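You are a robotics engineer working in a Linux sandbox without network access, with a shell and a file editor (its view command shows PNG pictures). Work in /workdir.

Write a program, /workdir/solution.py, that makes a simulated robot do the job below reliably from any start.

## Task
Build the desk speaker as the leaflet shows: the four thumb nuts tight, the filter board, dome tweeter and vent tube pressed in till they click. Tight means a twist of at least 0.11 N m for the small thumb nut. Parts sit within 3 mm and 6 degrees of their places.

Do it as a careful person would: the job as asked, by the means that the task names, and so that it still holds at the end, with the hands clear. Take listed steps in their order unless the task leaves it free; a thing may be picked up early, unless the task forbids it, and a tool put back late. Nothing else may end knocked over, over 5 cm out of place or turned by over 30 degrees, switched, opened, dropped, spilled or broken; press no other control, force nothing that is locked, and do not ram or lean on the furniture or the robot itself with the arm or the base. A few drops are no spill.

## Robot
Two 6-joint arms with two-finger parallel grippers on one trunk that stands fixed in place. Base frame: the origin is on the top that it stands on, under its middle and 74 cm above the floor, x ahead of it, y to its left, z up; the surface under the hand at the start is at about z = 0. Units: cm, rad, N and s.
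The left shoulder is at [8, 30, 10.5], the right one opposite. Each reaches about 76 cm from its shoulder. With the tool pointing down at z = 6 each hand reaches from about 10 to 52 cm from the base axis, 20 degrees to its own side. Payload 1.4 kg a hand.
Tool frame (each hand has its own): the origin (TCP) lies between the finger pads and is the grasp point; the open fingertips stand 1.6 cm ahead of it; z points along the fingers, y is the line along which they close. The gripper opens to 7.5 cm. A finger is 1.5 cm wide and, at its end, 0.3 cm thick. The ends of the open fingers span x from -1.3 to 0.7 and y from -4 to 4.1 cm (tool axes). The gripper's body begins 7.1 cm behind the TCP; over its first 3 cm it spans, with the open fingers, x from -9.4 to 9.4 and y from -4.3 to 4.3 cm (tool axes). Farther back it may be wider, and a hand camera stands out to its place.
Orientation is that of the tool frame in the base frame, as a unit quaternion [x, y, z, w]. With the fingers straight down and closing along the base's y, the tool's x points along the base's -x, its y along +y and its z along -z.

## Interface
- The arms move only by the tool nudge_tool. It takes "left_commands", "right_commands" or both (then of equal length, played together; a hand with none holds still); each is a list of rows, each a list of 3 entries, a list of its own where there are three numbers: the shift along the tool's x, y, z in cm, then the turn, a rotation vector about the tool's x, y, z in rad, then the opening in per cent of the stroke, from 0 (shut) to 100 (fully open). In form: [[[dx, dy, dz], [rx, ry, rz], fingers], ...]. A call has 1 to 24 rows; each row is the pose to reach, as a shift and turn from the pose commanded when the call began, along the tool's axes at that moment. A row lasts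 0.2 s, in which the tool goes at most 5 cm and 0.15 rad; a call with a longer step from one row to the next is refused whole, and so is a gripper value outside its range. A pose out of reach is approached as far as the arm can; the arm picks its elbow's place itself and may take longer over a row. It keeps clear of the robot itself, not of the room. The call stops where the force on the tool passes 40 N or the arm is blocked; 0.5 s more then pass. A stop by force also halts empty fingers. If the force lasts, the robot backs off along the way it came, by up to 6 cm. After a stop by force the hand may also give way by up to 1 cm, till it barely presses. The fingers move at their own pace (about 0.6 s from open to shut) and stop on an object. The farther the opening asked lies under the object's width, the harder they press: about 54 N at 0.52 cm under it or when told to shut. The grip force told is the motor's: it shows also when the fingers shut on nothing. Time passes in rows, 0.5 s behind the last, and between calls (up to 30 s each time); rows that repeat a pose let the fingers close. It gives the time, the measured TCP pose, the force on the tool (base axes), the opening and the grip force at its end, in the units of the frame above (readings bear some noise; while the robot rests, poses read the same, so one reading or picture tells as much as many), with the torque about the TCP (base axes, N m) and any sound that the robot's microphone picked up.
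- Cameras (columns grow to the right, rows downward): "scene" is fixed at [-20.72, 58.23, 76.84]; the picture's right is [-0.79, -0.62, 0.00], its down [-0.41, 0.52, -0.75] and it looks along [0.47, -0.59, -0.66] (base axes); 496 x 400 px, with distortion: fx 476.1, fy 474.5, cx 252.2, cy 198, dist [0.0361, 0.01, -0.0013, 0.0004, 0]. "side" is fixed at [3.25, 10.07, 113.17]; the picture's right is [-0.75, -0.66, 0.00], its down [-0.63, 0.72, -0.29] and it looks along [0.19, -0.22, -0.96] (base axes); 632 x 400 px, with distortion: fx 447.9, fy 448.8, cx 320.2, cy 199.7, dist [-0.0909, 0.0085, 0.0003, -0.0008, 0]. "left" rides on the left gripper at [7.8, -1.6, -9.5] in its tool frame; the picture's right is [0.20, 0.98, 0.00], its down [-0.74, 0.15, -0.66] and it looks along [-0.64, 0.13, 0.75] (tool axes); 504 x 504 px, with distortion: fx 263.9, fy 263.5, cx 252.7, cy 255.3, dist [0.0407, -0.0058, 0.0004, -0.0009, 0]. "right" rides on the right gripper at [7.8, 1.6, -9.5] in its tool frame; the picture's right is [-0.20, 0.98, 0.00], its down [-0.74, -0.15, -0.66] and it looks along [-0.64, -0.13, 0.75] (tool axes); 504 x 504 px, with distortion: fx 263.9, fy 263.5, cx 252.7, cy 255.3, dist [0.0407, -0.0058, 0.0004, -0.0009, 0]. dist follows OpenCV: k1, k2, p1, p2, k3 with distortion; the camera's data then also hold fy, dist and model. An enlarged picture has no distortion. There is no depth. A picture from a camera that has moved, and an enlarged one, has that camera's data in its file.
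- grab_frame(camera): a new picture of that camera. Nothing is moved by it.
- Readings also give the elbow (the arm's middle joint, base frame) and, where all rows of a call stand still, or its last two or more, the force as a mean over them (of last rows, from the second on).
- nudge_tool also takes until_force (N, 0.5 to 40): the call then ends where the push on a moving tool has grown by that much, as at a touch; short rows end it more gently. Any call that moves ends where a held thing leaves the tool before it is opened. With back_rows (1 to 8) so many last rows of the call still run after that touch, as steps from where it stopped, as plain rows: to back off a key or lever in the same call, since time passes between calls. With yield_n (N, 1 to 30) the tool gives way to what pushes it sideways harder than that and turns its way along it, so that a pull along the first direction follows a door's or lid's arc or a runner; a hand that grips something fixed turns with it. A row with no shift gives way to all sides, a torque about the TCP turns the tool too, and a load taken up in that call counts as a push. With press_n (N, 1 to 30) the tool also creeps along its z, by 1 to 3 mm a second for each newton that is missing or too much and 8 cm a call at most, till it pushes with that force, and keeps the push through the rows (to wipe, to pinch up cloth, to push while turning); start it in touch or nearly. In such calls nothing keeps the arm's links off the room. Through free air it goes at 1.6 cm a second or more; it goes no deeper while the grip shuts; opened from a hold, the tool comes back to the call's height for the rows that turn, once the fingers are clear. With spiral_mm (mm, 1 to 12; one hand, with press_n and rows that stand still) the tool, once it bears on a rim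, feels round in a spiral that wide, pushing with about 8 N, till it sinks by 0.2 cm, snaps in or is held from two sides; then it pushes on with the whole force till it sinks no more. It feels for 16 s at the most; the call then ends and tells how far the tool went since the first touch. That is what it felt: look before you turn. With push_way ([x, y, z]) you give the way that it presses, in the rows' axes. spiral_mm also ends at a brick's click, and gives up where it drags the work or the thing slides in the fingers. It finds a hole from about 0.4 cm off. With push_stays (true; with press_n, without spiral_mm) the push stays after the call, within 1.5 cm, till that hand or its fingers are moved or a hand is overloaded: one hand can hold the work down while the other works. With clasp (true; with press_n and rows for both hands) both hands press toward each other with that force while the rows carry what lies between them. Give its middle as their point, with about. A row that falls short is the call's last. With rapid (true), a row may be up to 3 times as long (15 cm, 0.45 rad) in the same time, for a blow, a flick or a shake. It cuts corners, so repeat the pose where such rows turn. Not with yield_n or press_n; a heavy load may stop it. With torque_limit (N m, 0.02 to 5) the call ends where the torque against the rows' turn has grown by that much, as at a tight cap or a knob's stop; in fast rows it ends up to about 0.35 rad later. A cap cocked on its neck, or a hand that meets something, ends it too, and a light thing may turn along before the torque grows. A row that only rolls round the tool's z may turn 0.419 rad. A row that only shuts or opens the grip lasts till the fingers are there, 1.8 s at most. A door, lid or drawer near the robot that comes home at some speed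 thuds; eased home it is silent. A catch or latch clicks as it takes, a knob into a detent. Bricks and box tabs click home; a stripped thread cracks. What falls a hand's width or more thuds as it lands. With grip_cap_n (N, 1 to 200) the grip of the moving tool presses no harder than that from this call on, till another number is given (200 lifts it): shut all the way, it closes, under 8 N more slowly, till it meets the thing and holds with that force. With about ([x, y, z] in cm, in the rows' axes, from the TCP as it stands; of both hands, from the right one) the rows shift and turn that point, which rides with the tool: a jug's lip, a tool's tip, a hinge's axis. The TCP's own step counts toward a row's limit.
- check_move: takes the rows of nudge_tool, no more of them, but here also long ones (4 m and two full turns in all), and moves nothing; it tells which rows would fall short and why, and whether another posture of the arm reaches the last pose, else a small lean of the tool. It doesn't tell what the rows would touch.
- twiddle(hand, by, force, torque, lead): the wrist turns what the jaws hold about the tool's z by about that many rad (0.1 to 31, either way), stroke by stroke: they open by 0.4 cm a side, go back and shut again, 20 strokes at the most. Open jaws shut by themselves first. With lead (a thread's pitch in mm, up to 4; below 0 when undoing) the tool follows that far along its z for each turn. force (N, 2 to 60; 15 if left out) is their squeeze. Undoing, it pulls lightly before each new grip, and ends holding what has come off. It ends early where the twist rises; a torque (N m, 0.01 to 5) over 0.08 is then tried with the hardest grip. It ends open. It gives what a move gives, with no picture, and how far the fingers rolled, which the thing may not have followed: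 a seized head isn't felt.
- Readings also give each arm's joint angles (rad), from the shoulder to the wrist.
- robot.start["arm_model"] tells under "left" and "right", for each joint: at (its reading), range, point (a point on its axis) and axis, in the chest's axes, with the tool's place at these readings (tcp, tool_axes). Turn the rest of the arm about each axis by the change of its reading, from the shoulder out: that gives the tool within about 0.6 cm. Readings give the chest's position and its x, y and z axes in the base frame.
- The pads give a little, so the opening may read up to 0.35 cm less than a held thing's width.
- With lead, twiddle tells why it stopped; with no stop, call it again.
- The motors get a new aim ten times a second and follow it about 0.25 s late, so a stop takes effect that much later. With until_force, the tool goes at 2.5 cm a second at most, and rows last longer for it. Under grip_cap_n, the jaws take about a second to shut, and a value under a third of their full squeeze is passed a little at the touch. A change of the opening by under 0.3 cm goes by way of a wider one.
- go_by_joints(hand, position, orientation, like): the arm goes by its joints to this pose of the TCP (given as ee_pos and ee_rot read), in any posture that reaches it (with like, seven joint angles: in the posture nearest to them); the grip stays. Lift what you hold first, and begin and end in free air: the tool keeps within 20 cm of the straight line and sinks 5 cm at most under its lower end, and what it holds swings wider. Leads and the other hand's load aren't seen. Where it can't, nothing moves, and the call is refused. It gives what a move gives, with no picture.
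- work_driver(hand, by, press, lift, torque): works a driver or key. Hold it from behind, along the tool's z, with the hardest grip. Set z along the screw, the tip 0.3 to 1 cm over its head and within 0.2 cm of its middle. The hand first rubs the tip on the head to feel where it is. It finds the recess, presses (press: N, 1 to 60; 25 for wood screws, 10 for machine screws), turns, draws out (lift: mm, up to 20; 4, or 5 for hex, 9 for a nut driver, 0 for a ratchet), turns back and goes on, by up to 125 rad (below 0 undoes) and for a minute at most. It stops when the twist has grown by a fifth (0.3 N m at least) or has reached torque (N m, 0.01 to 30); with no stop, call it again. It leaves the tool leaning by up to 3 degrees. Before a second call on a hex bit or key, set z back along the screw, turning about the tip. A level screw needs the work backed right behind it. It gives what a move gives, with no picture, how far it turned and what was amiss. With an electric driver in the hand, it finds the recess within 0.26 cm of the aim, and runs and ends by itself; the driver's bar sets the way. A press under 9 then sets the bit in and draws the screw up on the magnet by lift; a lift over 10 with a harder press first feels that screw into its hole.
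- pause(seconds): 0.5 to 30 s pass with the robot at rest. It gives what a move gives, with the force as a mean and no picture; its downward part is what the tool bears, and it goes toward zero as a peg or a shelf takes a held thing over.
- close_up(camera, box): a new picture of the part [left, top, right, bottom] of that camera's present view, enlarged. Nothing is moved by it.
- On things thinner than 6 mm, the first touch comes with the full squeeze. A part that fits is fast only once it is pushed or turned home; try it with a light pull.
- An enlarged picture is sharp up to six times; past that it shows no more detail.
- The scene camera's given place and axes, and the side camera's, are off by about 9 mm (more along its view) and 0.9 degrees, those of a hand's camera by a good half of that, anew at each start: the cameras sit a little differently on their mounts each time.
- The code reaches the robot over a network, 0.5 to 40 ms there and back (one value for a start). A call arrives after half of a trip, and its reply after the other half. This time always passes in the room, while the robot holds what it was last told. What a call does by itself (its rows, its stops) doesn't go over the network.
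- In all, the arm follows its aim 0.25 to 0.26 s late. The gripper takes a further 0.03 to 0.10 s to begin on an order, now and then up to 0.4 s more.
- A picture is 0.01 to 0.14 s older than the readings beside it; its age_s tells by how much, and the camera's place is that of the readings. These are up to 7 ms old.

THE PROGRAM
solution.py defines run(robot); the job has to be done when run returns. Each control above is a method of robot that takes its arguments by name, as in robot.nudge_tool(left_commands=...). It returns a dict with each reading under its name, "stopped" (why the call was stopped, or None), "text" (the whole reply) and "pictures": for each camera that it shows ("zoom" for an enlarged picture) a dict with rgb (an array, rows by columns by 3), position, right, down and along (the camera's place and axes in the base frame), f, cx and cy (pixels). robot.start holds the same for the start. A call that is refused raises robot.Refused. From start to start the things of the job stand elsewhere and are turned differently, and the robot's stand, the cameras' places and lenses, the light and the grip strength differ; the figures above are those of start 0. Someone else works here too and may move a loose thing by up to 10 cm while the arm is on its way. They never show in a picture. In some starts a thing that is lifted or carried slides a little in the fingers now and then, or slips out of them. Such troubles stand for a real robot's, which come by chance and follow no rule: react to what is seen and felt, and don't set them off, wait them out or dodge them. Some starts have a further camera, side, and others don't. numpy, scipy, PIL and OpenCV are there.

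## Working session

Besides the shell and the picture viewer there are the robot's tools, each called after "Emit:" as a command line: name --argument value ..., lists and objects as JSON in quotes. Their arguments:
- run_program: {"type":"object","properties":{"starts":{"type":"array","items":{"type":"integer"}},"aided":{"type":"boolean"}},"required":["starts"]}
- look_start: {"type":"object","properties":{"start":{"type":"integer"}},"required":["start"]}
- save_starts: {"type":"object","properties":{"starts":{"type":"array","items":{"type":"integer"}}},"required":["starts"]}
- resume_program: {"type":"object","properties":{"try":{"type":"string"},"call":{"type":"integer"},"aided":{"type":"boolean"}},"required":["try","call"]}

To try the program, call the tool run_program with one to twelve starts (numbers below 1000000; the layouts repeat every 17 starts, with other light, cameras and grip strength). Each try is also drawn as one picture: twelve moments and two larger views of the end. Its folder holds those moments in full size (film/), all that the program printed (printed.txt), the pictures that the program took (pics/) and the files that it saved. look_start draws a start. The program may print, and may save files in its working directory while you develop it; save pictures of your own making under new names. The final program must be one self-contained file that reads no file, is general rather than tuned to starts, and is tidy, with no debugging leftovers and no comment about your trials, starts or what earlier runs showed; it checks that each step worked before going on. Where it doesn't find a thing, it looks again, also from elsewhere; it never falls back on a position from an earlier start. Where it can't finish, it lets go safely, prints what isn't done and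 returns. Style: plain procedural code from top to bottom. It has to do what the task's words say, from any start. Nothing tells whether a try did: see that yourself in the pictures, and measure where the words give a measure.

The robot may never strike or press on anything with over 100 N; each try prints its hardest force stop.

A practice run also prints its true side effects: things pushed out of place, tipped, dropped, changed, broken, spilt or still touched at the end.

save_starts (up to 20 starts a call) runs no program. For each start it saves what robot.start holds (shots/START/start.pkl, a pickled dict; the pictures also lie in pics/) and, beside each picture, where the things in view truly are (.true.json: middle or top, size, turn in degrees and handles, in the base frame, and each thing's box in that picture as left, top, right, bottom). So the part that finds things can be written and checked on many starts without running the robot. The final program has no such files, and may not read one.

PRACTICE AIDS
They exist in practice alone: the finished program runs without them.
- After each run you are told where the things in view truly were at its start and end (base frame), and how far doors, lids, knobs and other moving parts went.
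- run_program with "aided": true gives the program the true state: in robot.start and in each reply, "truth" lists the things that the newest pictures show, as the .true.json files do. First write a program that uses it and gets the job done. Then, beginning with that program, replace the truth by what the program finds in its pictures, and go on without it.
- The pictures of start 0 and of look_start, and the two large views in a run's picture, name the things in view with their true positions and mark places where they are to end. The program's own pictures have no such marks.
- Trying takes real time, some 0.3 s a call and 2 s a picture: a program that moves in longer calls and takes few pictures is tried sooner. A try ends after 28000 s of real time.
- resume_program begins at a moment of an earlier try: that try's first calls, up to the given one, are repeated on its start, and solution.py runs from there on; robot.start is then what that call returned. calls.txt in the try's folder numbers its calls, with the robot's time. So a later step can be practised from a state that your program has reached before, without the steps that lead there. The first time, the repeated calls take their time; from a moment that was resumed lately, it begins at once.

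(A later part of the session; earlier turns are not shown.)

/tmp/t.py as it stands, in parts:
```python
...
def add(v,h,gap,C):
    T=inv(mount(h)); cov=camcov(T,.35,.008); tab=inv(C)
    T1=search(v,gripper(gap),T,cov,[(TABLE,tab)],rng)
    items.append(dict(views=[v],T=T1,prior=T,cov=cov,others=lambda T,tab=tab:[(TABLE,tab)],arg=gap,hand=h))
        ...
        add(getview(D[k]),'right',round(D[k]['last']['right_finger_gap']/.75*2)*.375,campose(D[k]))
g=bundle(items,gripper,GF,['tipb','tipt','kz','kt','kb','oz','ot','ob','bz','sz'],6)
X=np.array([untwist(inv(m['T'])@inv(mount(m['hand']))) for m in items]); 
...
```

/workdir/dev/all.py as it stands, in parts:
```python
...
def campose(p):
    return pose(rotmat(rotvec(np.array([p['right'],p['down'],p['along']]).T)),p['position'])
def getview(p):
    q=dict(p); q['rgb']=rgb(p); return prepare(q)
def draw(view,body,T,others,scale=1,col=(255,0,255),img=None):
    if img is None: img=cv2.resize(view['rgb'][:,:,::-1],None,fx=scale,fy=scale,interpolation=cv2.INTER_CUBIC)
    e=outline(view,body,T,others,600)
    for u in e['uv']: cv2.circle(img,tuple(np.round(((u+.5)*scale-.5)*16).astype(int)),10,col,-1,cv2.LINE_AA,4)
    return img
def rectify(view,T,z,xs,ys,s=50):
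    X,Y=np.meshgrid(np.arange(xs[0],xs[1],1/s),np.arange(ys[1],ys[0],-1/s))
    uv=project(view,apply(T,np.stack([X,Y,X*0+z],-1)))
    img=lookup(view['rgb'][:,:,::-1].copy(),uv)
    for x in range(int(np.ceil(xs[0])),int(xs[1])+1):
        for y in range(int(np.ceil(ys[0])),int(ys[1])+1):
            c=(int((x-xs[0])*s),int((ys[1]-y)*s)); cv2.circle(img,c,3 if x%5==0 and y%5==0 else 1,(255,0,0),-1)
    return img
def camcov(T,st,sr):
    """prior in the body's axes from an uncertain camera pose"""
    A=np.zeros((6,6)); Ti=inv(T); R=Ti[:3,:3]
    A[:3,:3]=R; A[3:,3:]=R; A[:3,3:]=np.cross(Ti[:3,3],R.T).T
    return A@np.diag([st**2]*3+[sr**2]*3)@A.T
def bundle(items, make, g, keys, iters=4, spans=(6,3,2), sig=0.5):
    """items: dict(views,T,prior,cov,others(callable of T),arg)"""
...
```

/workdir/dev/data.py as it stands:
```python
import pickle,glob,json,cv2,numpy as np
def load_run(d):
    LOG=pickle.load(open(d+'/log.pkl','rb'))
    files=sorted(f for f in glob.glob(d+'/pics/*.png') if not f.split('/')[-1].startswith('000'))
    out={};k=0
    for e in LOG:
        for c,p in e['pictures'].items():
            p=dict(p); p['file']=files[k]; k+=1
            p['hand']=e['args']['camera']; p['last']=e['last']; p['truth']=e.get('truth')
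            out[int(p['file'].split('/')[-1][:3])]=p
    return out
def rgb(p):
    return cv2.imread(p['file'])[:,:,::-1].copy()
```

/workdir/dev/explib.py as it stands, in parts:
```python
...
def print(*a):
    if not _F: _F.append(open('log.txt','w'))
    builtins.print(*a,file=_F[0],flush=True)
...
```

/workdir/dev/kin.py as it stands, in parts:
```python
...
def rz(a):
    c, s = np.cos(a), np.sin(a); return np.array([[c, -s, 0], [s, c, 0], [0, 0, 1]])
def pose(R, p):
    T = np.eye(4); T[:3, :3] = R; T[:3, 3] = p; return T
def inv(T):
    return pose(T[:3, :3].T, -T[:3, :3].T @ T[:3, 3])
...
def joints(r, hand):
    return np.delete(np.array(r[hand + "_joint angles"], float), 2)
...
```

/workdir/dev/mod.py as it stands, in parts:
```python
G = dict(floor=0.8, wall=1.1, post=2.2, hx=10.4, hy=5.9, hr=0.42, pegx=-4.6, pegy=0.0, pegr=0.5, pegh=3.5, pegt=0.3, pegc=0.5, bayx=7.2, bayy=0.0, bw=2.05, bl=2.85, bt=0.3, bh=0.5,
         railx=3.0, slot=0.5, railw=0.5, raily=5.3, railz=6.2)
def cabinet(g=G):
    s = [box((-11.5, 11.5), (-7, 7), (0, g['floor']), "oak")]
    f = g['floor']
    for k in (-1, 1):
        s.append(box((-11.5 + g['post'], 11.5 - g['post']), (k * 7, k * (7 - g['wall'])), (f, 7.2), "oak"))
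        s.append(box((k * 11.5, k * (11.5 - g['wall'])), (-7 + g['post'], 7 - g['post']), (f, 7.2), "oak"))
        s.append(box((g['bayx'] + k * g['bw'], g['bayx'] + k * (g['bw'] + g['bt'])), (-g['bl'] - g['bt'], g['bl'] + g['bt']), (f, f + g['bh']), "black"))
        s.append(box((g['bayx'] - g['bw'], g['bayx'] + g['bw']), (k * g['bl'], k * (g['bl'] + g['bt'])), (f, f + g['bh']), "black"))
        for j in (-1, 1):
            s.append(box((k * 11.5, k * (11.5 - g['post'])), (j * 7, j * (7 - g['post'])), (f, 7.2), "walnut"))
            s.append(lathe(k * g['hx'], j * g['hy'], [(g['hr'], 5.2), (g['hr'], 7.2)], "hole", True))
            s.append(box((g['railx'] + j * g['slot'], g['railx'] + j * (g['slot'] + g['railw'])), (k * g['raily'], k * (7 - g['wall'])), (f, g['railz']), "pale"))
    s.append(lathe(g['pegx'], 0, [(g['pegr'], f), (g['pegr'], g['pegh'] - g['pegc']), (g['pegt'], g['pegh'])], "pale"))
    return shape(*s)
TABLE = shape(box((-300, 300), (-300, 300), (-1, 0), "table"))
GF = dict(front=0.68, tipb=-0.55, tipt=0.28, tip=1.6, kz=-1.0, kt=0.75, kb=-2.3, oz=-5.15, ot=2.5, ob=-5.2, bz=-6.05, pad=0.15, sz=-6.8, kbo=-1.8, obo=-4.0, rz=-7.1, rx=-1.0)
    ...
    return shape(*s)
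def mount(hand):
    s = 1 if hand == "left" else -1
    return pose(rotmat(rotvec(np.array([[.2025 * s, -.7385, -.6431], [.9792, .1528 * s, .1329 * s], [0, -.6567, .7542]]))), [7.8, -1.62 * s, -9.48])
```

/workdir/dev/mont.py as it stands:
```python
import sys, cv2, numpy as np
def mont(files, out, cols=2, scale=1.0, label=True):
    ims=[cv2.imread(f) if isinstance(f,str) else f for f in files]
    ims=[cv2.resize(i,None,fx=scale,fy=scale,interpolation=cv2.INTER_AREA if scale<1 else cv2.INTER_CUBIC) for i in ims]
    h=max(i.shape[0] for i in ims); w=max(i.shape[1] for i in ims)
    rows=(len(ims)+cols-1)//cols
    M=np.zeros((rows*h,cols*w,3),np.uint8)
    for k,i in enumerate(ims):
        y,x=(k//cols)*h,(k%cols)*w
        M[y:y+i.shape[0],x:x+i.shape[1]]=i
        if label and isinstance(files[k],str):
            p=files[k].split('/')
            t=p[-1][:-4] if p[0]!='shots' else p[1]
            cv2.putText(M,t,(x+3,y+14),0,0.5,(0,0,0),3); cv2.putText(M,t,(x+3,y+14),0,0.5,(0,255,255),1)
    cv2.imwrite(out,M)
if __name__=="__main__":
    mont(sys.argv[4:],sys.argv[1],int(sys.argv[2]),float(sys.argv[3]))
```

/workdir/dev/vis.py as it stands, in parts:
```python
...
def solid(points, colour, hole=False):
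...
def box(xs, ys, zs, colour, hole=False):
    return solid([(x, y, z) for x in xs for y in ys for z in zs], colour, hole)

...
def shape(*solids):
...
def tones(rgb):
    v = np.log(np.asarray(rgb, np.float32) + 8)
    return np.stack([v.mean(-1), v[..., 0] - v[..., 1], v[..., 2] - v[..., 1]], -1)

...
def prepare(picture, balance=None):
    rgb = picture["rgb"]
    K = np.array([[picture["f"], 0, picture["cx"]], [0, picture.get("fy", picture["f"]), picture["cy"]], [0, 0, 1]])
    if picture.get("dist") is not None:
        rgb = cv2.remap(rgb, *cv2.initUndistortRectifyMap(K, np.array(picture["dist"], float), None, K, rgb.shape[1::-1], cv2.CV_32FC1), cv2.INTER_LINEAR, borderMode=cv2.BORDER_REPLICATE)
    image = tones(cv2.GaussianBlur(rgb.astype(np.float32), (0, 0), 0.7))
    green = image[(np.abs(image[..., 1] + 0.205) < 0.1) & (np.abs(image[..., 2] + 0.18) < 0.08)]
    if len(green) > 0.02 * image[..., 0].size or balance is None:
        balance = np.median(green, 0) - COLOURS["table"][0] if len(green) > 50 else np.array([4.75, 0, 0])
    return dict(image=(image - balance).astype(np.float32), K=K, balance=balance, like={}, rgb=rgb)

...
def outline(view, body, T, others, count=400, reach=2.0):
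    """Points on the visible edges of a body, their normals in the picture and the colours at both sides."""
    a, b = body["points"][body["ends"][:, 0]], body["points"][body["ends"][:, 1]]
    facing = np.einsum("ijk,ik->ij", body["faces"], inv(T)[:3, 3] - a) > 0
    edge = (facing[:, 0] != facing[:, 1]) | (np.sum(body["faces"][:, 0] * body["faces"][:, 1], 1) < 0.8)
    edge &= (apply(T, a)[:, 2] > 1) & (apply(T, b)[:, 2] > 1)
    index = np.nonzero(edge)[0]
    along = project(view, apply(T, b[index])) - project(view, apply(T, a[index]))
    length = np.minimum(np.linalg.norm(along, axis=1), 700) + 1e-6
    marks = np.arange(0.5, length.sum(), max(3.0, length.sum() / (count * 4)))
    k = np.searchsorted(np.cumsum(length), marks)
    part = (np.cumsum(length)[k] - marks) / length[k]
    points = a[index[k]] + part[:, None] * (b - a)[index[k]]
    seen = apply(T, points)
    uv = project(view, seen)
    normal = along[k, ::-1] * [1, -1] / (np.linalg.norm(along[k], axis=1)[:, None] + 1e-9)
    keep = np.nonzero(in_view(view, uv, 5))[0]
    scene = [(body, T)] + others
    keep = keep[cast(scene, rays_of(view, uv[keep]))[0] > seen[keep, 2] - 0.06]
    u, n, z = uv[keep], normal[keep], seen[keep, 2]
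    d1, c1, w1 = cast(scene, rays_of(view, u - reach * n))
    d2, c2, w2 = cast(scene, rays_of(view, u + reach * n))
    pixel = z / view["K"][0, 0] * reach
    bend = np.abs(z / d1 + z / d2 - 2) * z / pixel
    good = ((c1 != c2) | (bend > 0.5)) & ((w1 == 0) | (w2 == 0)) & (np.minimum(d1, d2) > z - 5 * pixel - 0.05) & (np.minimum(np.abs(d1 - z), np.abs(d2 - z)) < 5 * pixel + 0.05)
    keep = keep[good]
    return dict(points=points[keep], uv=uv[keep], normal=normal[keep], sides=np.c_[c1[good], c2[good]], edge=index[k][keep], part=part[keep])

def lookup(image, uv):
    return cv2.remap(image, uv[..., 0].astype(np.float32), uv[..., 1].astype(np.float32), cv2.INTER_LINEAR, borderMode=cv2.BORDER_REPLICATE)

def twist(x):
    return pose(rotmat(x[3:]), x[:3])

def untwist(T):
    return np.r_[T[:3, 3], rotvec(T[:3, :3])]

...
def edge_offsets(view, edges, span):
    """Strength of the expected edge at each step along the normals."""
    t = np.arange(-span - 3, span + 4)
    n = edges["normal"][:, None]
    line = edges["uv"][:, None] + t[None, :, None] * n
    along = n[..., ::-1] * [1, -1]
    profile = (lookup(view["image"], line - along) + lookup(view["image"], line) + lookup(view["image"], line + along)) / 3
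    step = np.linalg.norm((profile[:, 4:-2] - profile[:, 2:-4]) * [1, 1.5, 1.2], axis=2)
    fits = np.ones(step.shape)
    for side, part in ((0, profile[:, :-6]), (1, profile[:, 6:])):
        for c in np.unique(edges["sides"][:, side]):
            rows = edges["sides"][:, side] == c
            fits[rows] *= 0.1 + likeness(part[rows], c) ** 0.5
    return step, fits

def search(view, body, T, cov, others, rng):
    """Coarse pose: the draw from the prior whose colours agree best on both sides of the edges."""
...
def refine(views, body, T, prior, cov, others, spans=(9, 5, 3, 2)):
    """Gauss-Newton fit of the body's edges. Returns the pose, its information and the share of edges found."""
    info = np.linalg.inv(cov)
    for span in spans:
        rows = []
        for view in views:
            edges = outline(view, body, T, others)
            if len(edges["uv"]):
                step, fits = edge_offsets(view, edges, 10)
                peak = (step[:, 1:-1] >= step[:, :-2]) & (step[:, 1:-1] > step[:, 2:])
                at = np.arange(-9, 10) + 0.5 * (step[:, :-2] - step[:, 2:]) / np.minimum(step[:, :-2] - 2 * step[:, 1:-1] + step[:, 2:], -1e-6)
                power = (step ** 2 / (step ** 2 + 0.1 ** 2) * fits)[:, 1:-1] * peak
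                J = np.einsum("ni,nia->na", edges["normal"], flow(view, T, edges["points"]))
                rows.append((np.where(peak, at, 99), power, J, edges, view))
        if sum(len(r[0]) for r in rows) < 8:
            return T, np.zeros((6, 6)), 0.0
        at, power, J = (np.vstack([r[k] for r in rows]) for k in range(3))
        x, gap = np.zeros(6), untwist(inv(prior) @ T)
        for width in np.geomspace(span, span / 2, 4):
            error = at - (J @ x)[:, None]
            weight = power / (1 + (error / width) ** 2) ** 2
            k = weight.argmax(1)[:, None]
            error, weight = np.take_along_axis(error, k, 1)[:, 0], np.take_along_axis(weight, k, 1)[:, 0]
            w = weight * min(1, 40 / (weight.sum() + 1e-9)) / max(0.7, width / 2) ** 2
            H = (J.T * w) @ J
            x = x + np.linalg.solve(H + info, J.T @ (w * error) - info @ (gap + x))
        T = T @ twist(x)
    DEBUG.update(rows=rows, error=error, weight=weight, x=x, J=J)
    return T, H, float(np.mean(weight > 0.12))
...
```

View /workdir/dev/v/a.png

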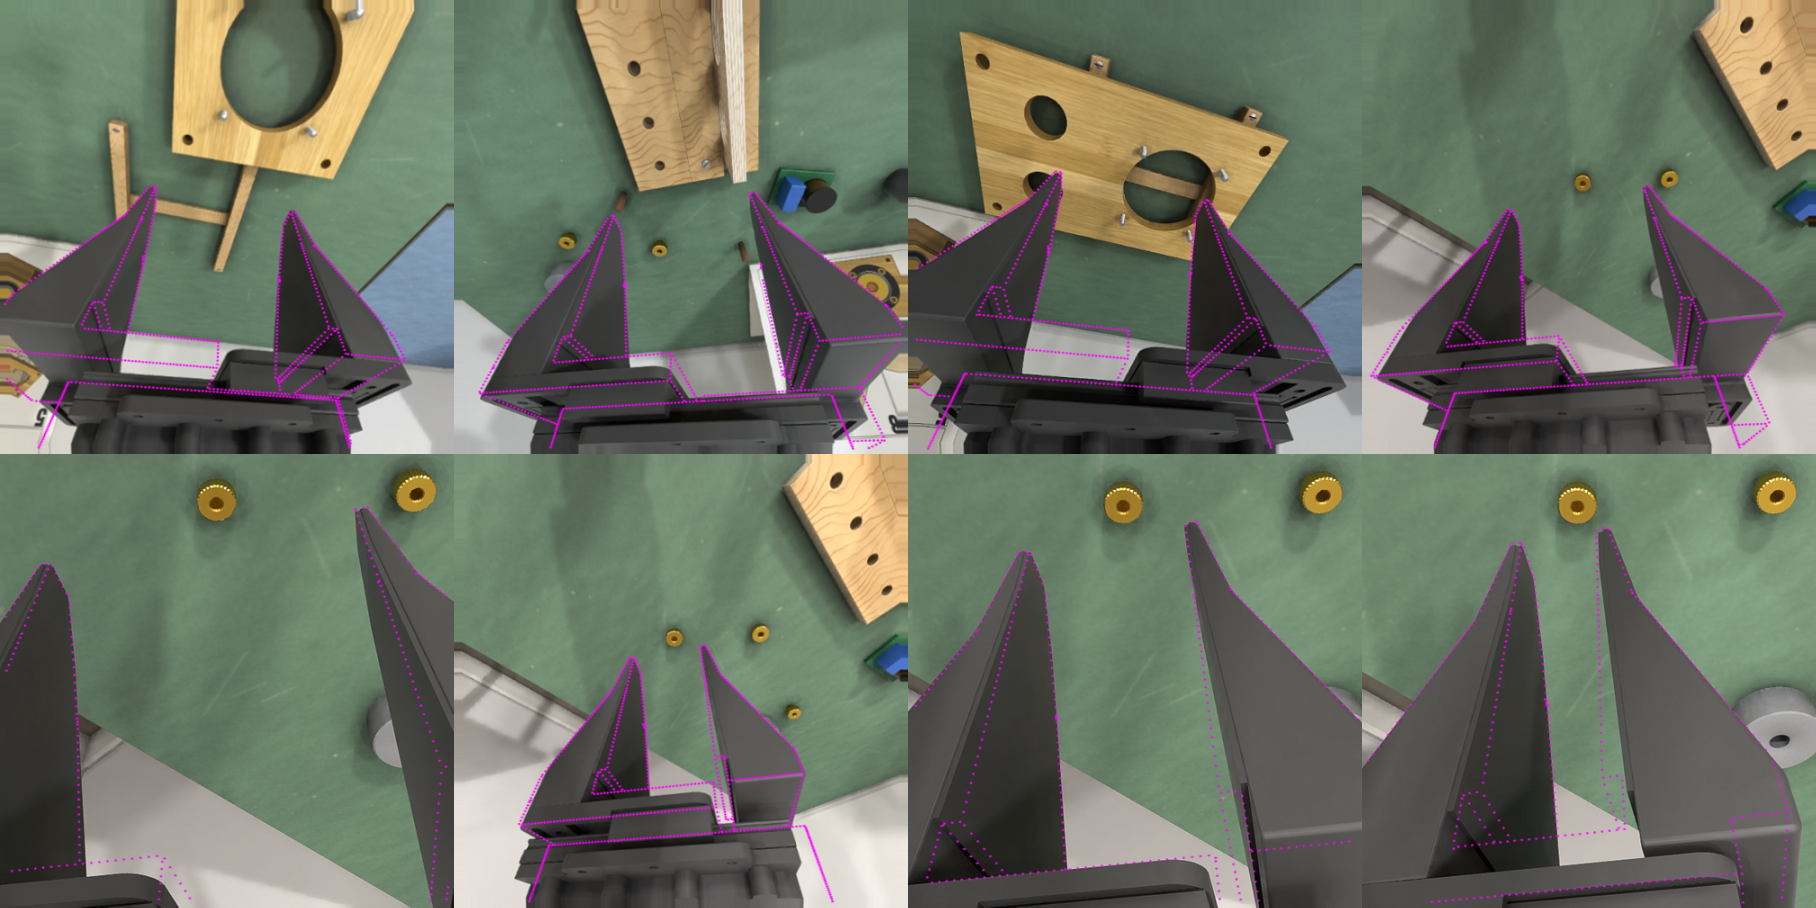

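```bash
cd /workdir; python3 - <<'E'
s=open('dev/vis.py').read()
s=s.replace(" & (np.minimum(d1, d2) > z - 5 * pixel - 0.05) & (np.minimum(np.abs(d1 - z), np.abs(d2 - z)) < 5 * pixel + 0.05)"," & ((w1 == 0) | (d1 > z - 3 * pixel)) & ((w2 == 0) | (d2 > z - 3 * pixel))")
open('dev/vis.py','w').write(s)
s=open('dev/mod.py').read()
i=s.index('GF = '); j=s.index('def mount')
s=s[:i]+'''GF = dict(front=0.68, tipb=-0.5, tipi=-0.03, tipt=0.275, tip=1.6, kz=-1.0, ki=0.1, kt=0.715, oz=-5.23, oi=0.33, ot=2.483, ob=-5.4, bz=-6.055, sz=-6.778, kbo=-1.8, obo=-4.0, rz=-7.2, rx=-1.0, sl=3.3, bi=0.55, ry=4.3)
def gripper(arg, g=GF):
    hand, gap = arg
    s = []
    h = gap / 2
    m = 1 if hand == "right" else -1
    u = (g['tip'] - g['kz']) / (g['tip'] - g['oz'])
    ki = g['tipi'] + u * (g['oi'] - g['tipi']); kb = g['tipb'] + u * (g['ob'] - g['tipb'])
    for k in (-1, 1):
        tip = [(x, k * (h + y), g['tip']) for x in (g['front'], g['tipb']) for y in (g['tipi'], g['tipt'])]
        knee = [(x, k * (h + y), g['kz']) for x, y in ((g['front'], ki), (g['front'], g['kt']), (kb, ki), (kb, g['kt']))]
        root = [(x, k * (h + y), z) for x, y in ((g['front'], g['oi']), (g['front'], g['ot']), (g['ob'], g['oi']), (g['ob'], g['ot'])) for z in (g['oz'],)]
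        s += [solid(tip + knee, "black"), solid(knee + root, "black")]
        s.append(box((g['front'], g['ob']), (k * (h + g['bi']), k * (h + g['ot'])), (g['oz'], g['bz']), "black"))
    s.append(box((g['front'], -4), (m * (-h - g['ot']), m * (g['sl'] - h)), (g['bz'], g['sz']), "black"))
    s.append(box((g['rx'], -8), (-g['ry'], g['ry']), (g['rz'], -12), "black"))
    return shape(*s)
'''+s[j:]
open('dev/mod.py','w').write(s)
s=open('/tmp/t.py').read()
s=s.replace("gripper(gap)","gripper((h,gap))").replace("arg=gap","arg=(h,gap)").replace("['tipb','tipt','kz','kt','kb','oz','ot','ob','bz','sz'],6","['tipb','tipi','oi','bi','tipt','kz','kt','oz','ot','ob','bz','sz','sl','rx','rz','ry'],8")
open('/tmp/t.py','w').write(s)
E
python3 /tmp/t.py
```

```text
share [0.15 0.26 0.38 0.56] tipb=-0.39(0.017,-0.002) tipi=-0.045(0.003,+0.001) oi=0.368(0.003,+0.001) bi=0.519(0.003,-0.002) tipt=0.329(0.004,+0.001) kz=-0.866(0.012,-0.004) kt=0.736(0.005,+0.003) oz=-5.09(0.011,-0.005) ot=2.495(0.006,+0.004) ob=-6.66(0.025,-0.022) bz=-5.893(0.012,-0.002) sz=-6.55(0.012,+0.001) sl=3.305(0.005,-0.000) rx=-0.522(0.022,+0.036) rz=-7.095(0.013,-0.009) ry=4.086(0.012,-0.016)
[0.008 0.011 0.065 0.001 0.001 0.001] [0.409 0.322 0.378 0.004 0.006 0.006]
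[[-0.076  0.643 -0.012 -0.005 -0.002 -0.002]
 [-0.084  0.599 -0.017 -0.006  0.001 -0.004]
 [-0.055  0.636 -0.028 -0.005 -0.    -0.003]
 [-0.057  0.615 -0.029 -0.005  0.002 -0.005]
 [-0.046  0.698  0.029 -0.001 -0.007  0.   ]
 [-0.13   0.62  -0.011 -0.004  0.003 -0.003]
 [-0.252  0.614  0.112 -0.009  0.009  0.003]
 [-0.072  0.672 -0.012 -0.003  0.     0.001]
 [-0.276  0.573  0.112 -0.01   0.01  -0.   ]
 [-0.109  0.635 -0.023 -0.005  0.003 -0.001]]
[0.39, 0.39, 0.37, 0.27, 0.15, 0.32, 0.26, 0.43, 0.24, 0.34, 0.35, 0.45, 0.34, 0.35, 0.25, 0.44, 0.31, 0.4, 0.42, 0.3, 0.4, 0.32, 0.29, 0.35, 0.35, 0.36, 0.36, 0.25, 0.28, 0.37, 0.29, 0.31, 0.33, 0.33, 0.43, 0.55, 0.48, 0.59, 0.47, 0.5, 0.52, 0.58, 0.51, 0.6, 0.46, 0.55, 0.49, 0.57, 0.49, 0.57, 0.53, 0.57, 0.52, 0.54, 0.33, 0.56, 0.33, 0.63, 0.24, 0.23, 0.33, 0.44, 0.36, 0.39]
```

View /workdir/dev/v/a.png

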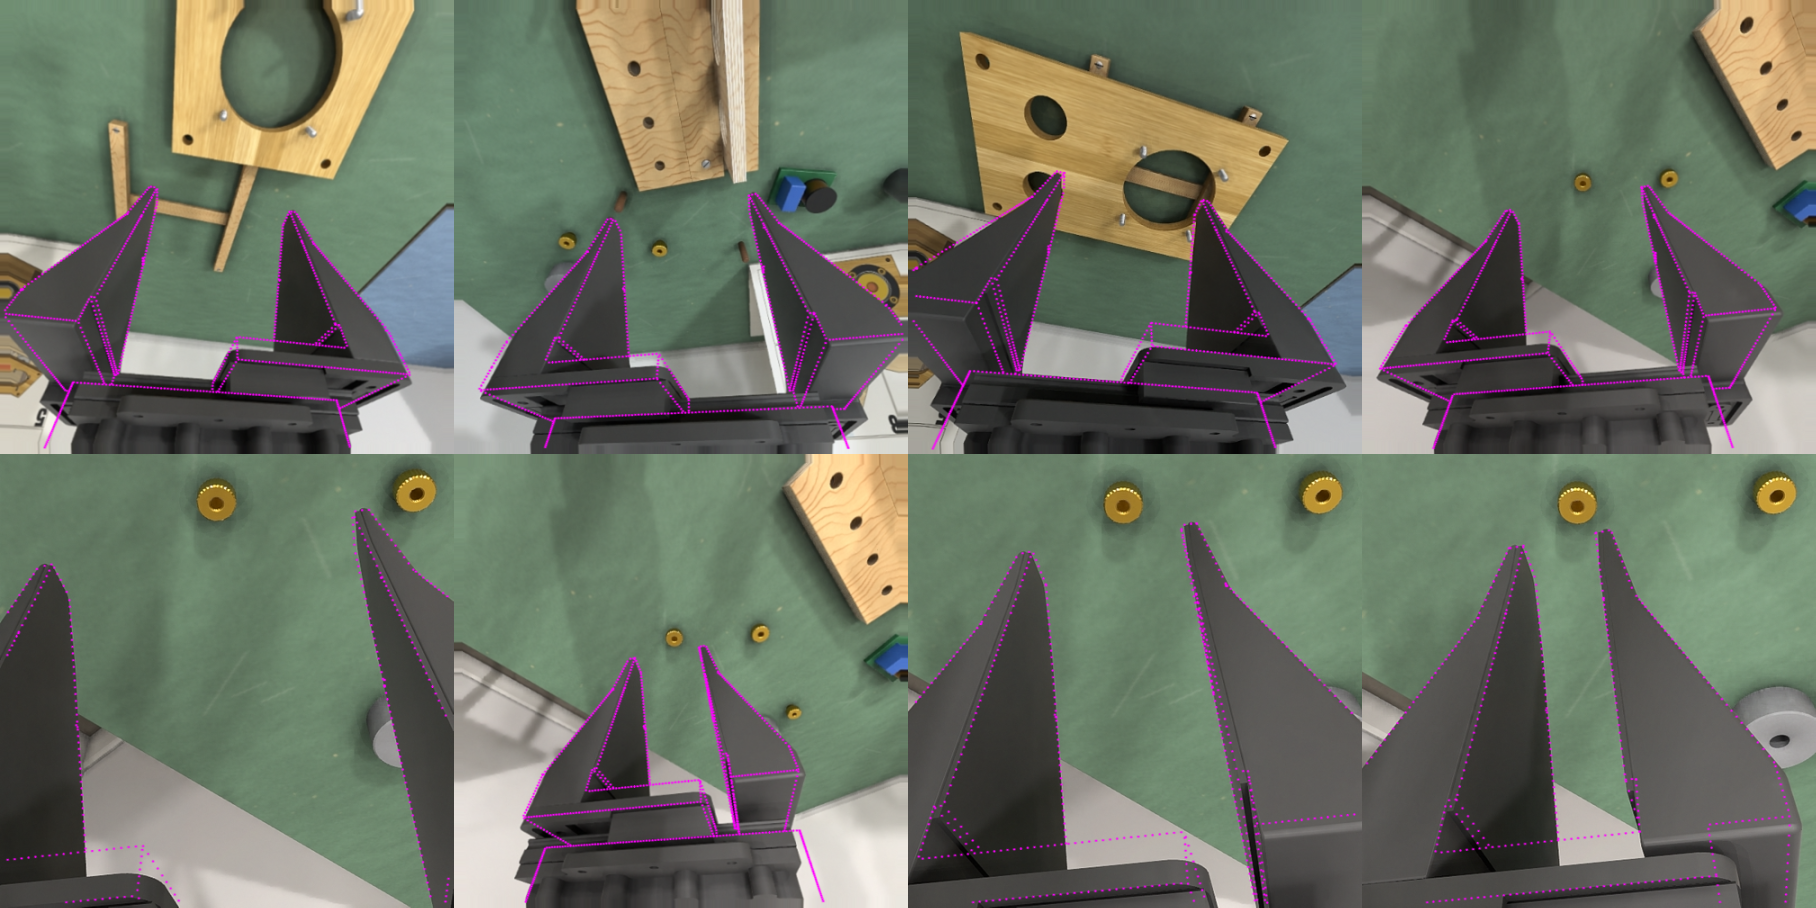

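```bash
cd /workdir; python3 - <<'E'
s=open('dev/mod.py').read()
i=s.index('GF = '); j=s.index('def gripper')
s=s[:i]+'''GF = dict(front=0.68, tipb=-0.4, tipi=-0.045, tipt=0.33, tip=1.6, kz=-0.87, kt=0.736, oz=-5.09, oi=0.368, ot=2.495, ob=-6.6, bz=-5.9, sz=-6.65, st=-6.2, sf=0.68, rz=-7.1, rx=-0.6, sl=3.3, bi=0.52, ry=4.1)
'''+s[j:]
s=s.replace("s.append(box((g['front'], -4), (m * (-h - g['ot']), m * (g['sl'] - h)), (g['bz'], g['sz']), \"black\"))","s.append(box((g['sf'], -4), (m * (-h - g['ot']), m * (g['sl'] - h)), (g['st'], g['sz']), \"black\"))")
s=s.replace("bayx=7.2","bayx=6.6").replace("railx=3.0","railx=2.6")
open('dev/mod.py','w').write(s)
E
cat > /tmp/c.py <<'E'
import sys,time; sys.path.insert(0,'dev'); exec(open('dev/all.py').read())
W=pose(rz(np.radians(78)),[16,-3.7,0]); rng=np.random.default_rng(0); items=[]
def add(p,st,cab):
    v=getview(p); C=campose(p); T=inv(C)@W; h=p['hand']
    gp=gripper((h,7.5)); gT=inv(mount(h))
    oth=[(TABLE,inv(C)),(gp,gT)]; cov=camcov(T,.8,.06); best=None
    for k in range(3):
        T1=search(v,cab,T,cov,oth,rng); T2,H,s=refine([v],cab,T1,T,cov,[(TABLE,T1),oth[1]])
        if best is None or s>best[0]: best=(s,T2)
    items.append(dict(views=[v],T=best[1],prior=T,cov=cov,others=lambda T,o=oth[1]:[(TABLE,T),o],hand=h,st=st,q=joints(p['last'],h),p=p)); v['like']={}
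if __name__=='__main__':
    D=load_run('runs/005_start3'); cab=cabinet()
    for k in [k for k in D if k>70][::2]: add(D[k],3,cab)
    D=load_run('runs/003_start3') if 0 else None
    g=bundle(items,lambda a,g:cabinet(g),G,[k for k in G if k not in('pegy','bayy')],8,spans=(9,5,3,2))
    ms=sorted(items,key=lambda m:-m['s'])
    mont([draw(m['views'][0],m['B'],m['T'],m['others'](m['T']),2)[:700] for m in ms[:4]],'dev/v/a.png',2,.9)
E
python3 /tmp/c.py
```

```text
share [0.31 0.47 0.66 0.71] floor=1.327(0.017,+0.001) wall=1.218(0.003,+0.000) post=2.42(0.004,-0.000) hx=10.291(0.010,-0.001) hy=5.789(0.010,+0.002) hr=0.375(0.007,-0.001) pegx=-4.574(0.020,+0.003) pegr=0.501(0.020,+0.002) pegh=3.172(0.055,-0.009) pegt=0.348(0.019,-0.004) pegc=1.136(0.309,+0.048) bayx=6.328(0.014,-0.005) bw=1.861(0.015,+0.002) bl=2.825(0.010,-0.000) bt=0.308(0.015,+0.001) bh=0.138(0.033,-0.001) railx=2.391(0.014,-0.016) slot=0.437(0.017,+0.011) railw=0.6(0.025,-0.010) raily=5.16(0.009,-0.003) railz=6.457(0.037,+0.023)
```

View /workdir/dev/v/a.png

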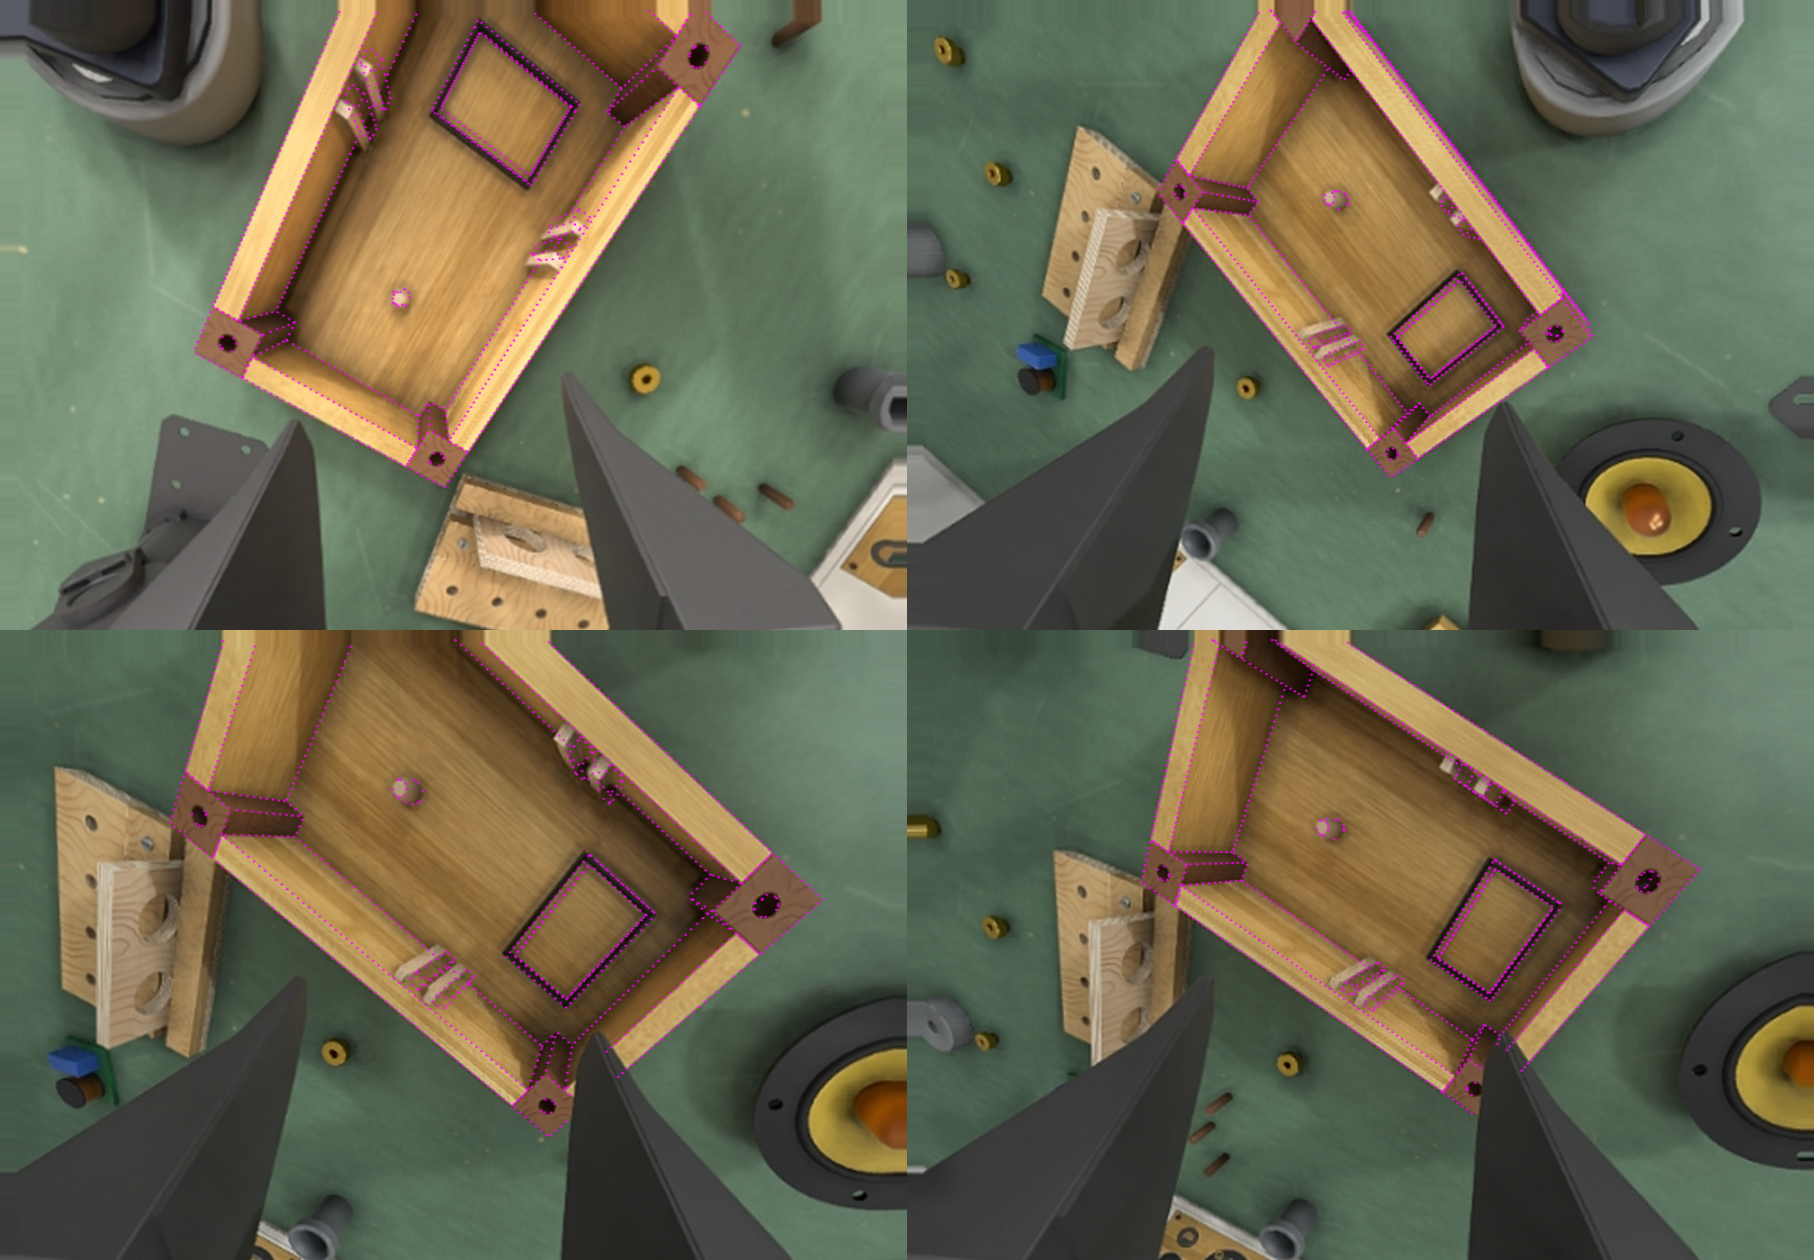

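```bash
cd /workdir; python3 - <<'E'
s=open('dev/vis.py').read()
s=s.replace("""    image = tones(cv2.GaussianBlur(rgb.astype(np.float32), (0, 0), 0.7))
""","""    smooth = cv2.GaussianBlur(rgb.astype(np.float32), (0, 0), 0.7)
    image = tones(smooth)
""").replace("like={}, rgb=rgb)","like={}, smooth=smooth, rgb=rgb)")
i=s.index("    profile = (lookup("); j=s.index("    fits = np.ones")
s=s[:i]+"""    rgb = sum(lookup(view["smooth"], line + k * along) for k in (-1, 0, 1)) / 3
    profile = tones(rgb) - view["balance"]
    change = rgb[:, 4:-2] - rgb[:, 2:-4]
    step = np.sqrt(change.mean(2) ** 2 + 2 * (change[..., 0] - change[..., 1]) ** 2 + (change[..., 2] - change[..., 1]) ** 2)
    strength = step / (rgb[:, 3:-3].mean(2) + 25)
"""+s[j:]
s=s.replace("    return step, fits\n","    return step, strength ** 2 / (strength ** 2 + 0.08 ** 2) * fits\n")
s=s.replace("power = (step ** 2 / (step ** 2 + 0.1 ** 2) * fits)[:, 1:-1] * peak","power = fits[:, 1:-1] * peak")
open('dev/vis.py','w').write(s)
E
cat >> dev/data.py <<'E'
def load_json(f,hand):
    p=json.load(open(f[:-4]+'.json')); p['file']=f; p['hand']=hand
    for k in ('position','right','down','along'): p[k]=np.array(p[k])
    return p
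E
cat > /tmp/c2.py <<'E'
import sys,time; sys.path.insert(0,'dev'); exec(open('/tmp/c.py').read().split("if __name__")[0])
G.update(floor=1.2,wall=1.2,post=2.4,hx=10.3,hy=5.8,hr=.41,pegx=-4.6,pegh=3.2,bayx=6.3,bw=2.05,bl=2.85,bh=.3,railx=2.2,slot=.5,railw=.5,raily=5.2,railz=6.4)
cab=cabinet()
for k in (7,10,13,16,19,23,26):
    p=load_json(f'runs/003_start3/pics/{k:03d}_zoom.png','right'); p['last']={'right_joint angles':[0]*7}; add(p,3,cab)
ims=[]
for z,m in ((1.2,items[5]),(6.4,items[5]),(1.2,items[4]),(6.4,items[4]),(1.2,items[3]),(6.4,items[3])): ims.append(rectify(m['views'][0],m['T'],z,(0,10),(-7,7),50))
print([m['T'].round(1)[2,3] for m in items])
mont(ims,'dev/v/a.png',3,1)
D=load_run('runs/005_start3')
for k in [k for k in D if k>70][::3]: add(D[k],3,cab)
g=bundle(items,lambda a,g:cabinet(g),G,[k for k in G if k not in('pegy','bayy')],8,spans=(9,5,3,2))
E
python3 /tmp/c2.py
```

```text
[np.float64(22.1), np.float64(21.3), np.float64(26.3), np.float64(23.6), np.float64(29.4), np.float64(28.9), np.float64(21.4)]
share [0.38 0.55 0.69 0.77] floor=1.265(0.015,+0.001) wall=1.189(0.003,+0.000) post=2.417(0.004,-0.000) hx=10.301(0.009,-0.002) hy=5.803(0.009,+0.001) hr=0.408(0.006,-0.000) pegx=-4.595(0.015,+0.003) pegr=0.504(0.014,+0.002) pegh=3.172(0.052,-0.007) pegt=0.325(0.016,+0.004) pegc=0.68(0.162,+0.050) bayx=6.198(0.011,+0.000) bw=2.023(0.010,+0.000) bl=2.813(0.009,-0.000) bt=0.338(0.012,-0.000) bh=0.299(0.032,-0.000) railx=2.113(0.011,-0.011) slot=0.779(0.012,+0.021) railw=0.015(0.017,-0.037) raily=5.219(0.008,+0.003) railz=6.719(0.053,+0.056)
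```

View /workdir/dev/v/a.png

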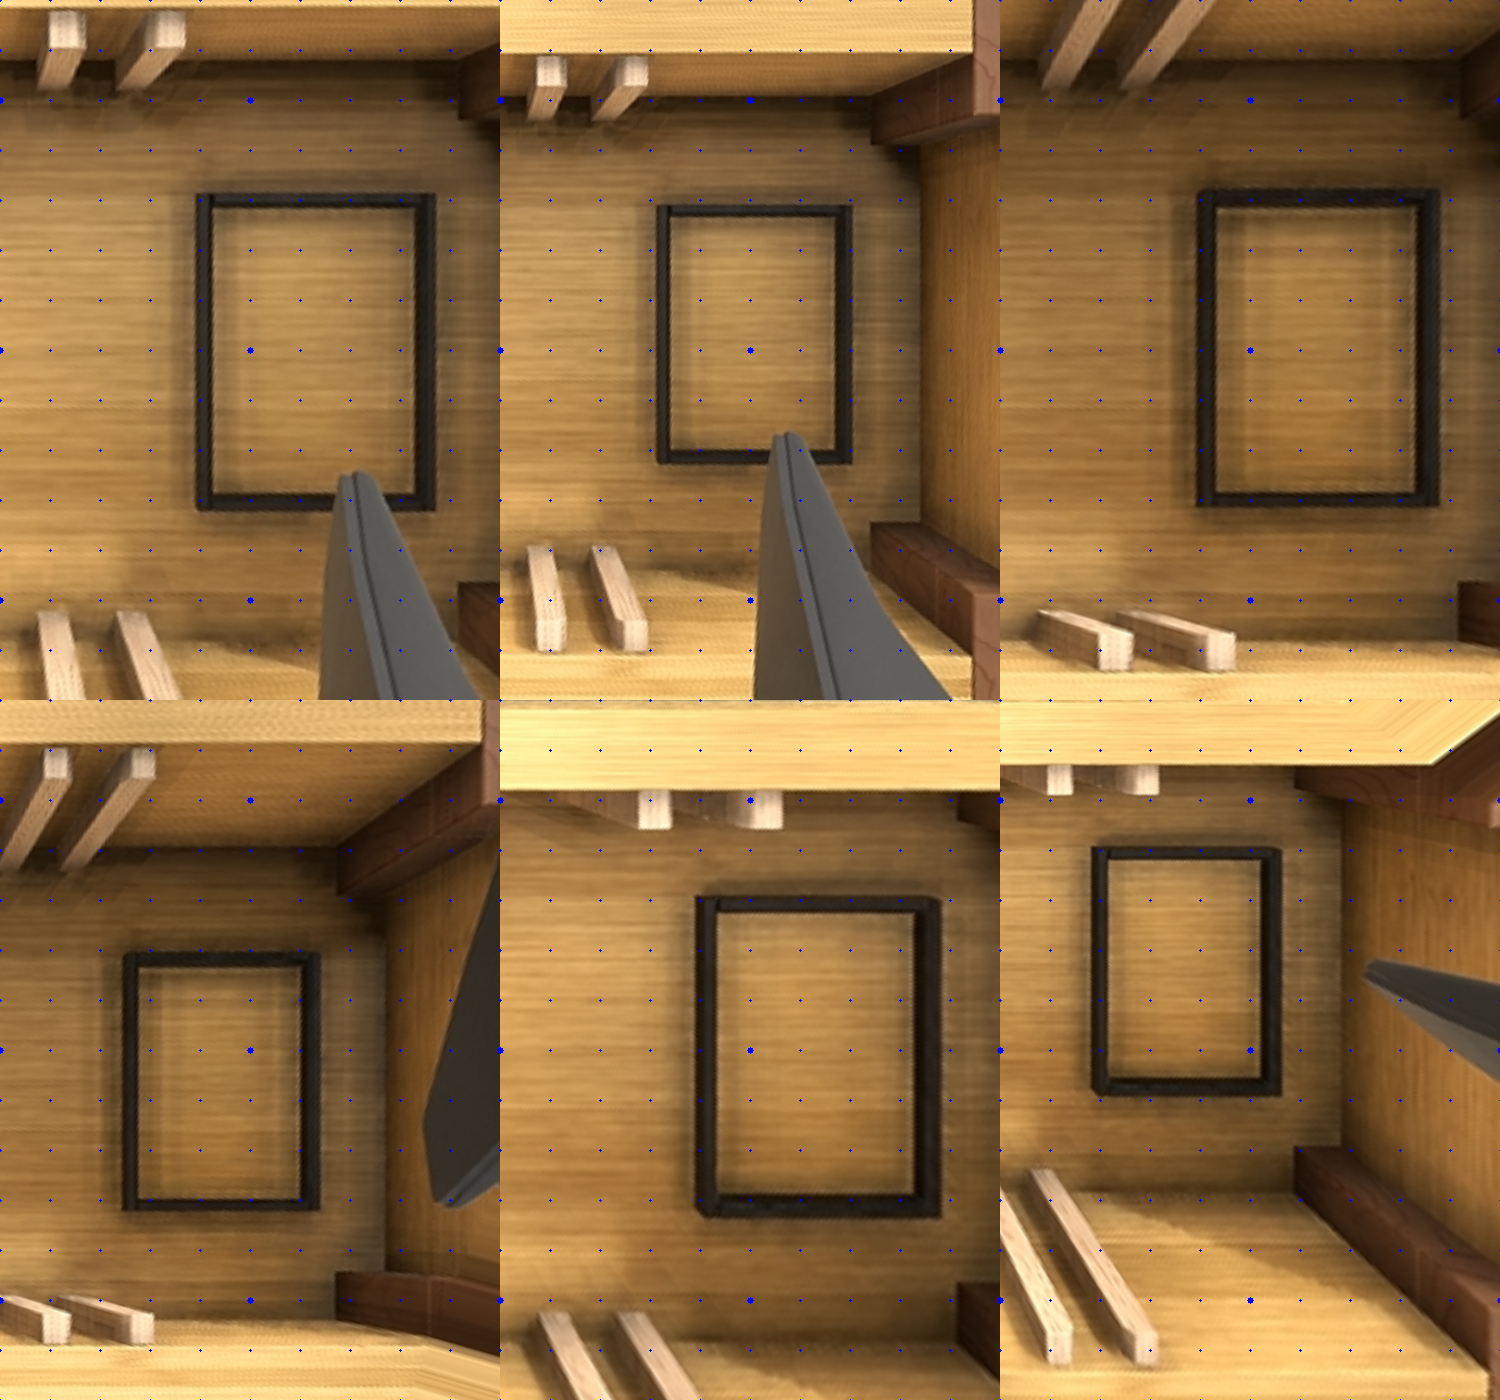

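```bash
cd /workdir; sed -i 's/G.update(floor.*/G.update(floor=1.2,wall=1.2,post=2.4,hx=10.3,hy=5.8,hr=.41,pegx=-4.6,pegh=3.2,bayx=6.2,bw=2.03,bl=2.83,bh=.4,railx=1.8,slot=.52,railw=.5,raily=5.2,railz=6.4)/' /tmp/c2.py; python3 /tmp/c2.py
python3 - <<'E'
s=open('dev/mod.py').read()
i=s.index('G = '); j=s.index('def cabinet')
s=s[:i]+'''G = dict(floor=1.2, wall=1.2, post=2.4, hx=10.3, hy=5.8, hr=0.415, pegx=-4.6, pegr=0.5, pegh=3.2, pegt=0.32, pegc=0.6, bayx=6.2, bw=2.03, bl=2.83, bt=0.32, bh=0.35, railx=1.8, slot=0.52, railw=0.5, raily=5.2, railz=6.4)
'''+s[j:]
open('dev/mod.py','w').write(s)
E
cat > /tmp/c3.py <<'E'
import sys,time; sys.path.insert(0,'dev'); exec(open('/tmp/c.py').read().split("if __name__")[0])
cab=cabinet(); out=[]
for st in (3,20,37):
    D=load_run(f'runs/005_start{st}'); items.clear()
    for k in [k for k in D if k>70]: add(D[k],st,cab)
    for h in ('left','right'):
        ms=[m for m in items if m['hand']==h]
        X=[]
        for m in ms[:12]:
            T=inv(mount(h)); cov=camcov(T,.35,.007); gp=gripper((h,7.5)); oth=[(TABLE,m['T']),(cab,m['T'])]
            T2,H,s=refine(m['views'],gp,search(m['views'][0],gp,T,cov,oth,rng),T,cov,oth); X.append(untwist(inv(T)@T2)); m['views'][0]['like']={}
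        M=inv(inv(mount(h))@twist(np.median(X,0))); print(st,h,np.median(X,0),np.std(X,0))
        for m in ms:
            T,H,s=refine(m['views'],cab,m['T'],m['prior'],m['cov'],[(TABLE,m['T']),(gripper((h,7.5)),inv(M))])
            out.append(dict(st=st,hand=h,q=m['q'],T=T,H=H,s=s,M=M,C=campose(m['p']),F=m['p']['last'][h+'_ft_force']))
pickle.dump(out,open('dev/cal.pkl','wb')); print(np.percentile([o['s'] for o in out],[0,5,10,20,50]))
E
python3 /tmp/c3.py
```

```text
[np.float64(22.1), np.float64(21.3), np.float64(26.3), np.float64(23.6), np.float64(30.3), np.float64(28.9), np.float64(21.4)]
share [0.37 0.55 0.72 0.77] floor=1.264(0.015,+0.000) wall=1.188(0.003,+0.000) post=2.416(0.004,-0.000) hx=10.304(0.009,+0.001) hy=5.803(0.009,+0.000) hr=0.407(0.006,-0.001) pegx=-4.598(0.014,+0.000) pegr=0.505(0.015,-0.001) pegh=3.173(0.052,+0.005) pegt=0.322(0.015,-0.003) pegc=0.714(0.208,-0.003) bayx=6.196(0.011,+0.000) bw=2.024(0.010,-0.000) bl=2.813(0.009,-0.000) bt=0.338(0.012,+0.001) bh=0.304(0.032,-0.000) railx=1.796(0.009,+0.000) slot=0.481(0.009,+0.000) railw=0.603(0.014,-0.003) raily=5.212(0.007,-0.002) railz=6.715(0.040,+0.056)
3 left [ 0.793 -0.343 -0.285 -0.001  0.     0.005] [0.054 0.024 0.2   0.006 0.006 0.005]
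3 right [ 0.118 -0.675 -0.147 -0.002 -0.003  0.003] [0.032 0.022 0.094 0.004 0.004 0.003]
20 left [ 0.58   0.216 -0.308  0.004  0.001 -0.01 ] [0.031 0.025 0.154 0.005 0.004 0.006]
20 right [-0.35  -0.014  0.053 -0.    -0.003  0.   ] [0.012 0.016 0.01  0.003 0.002 0.003]
37 left [ 0.395  0.298 -0.329  0.003 -0.004  0.001] [0.046 0.014 0.181 0.003 0.003 0.005]
37 right [ 0.337  0.136 -0.719 -0.002 -0.005  0.003] [0.058 0.041 0.201 0.008 0.006 0.005]
[0.12  0.215 0.355 0.531 0.645]
```

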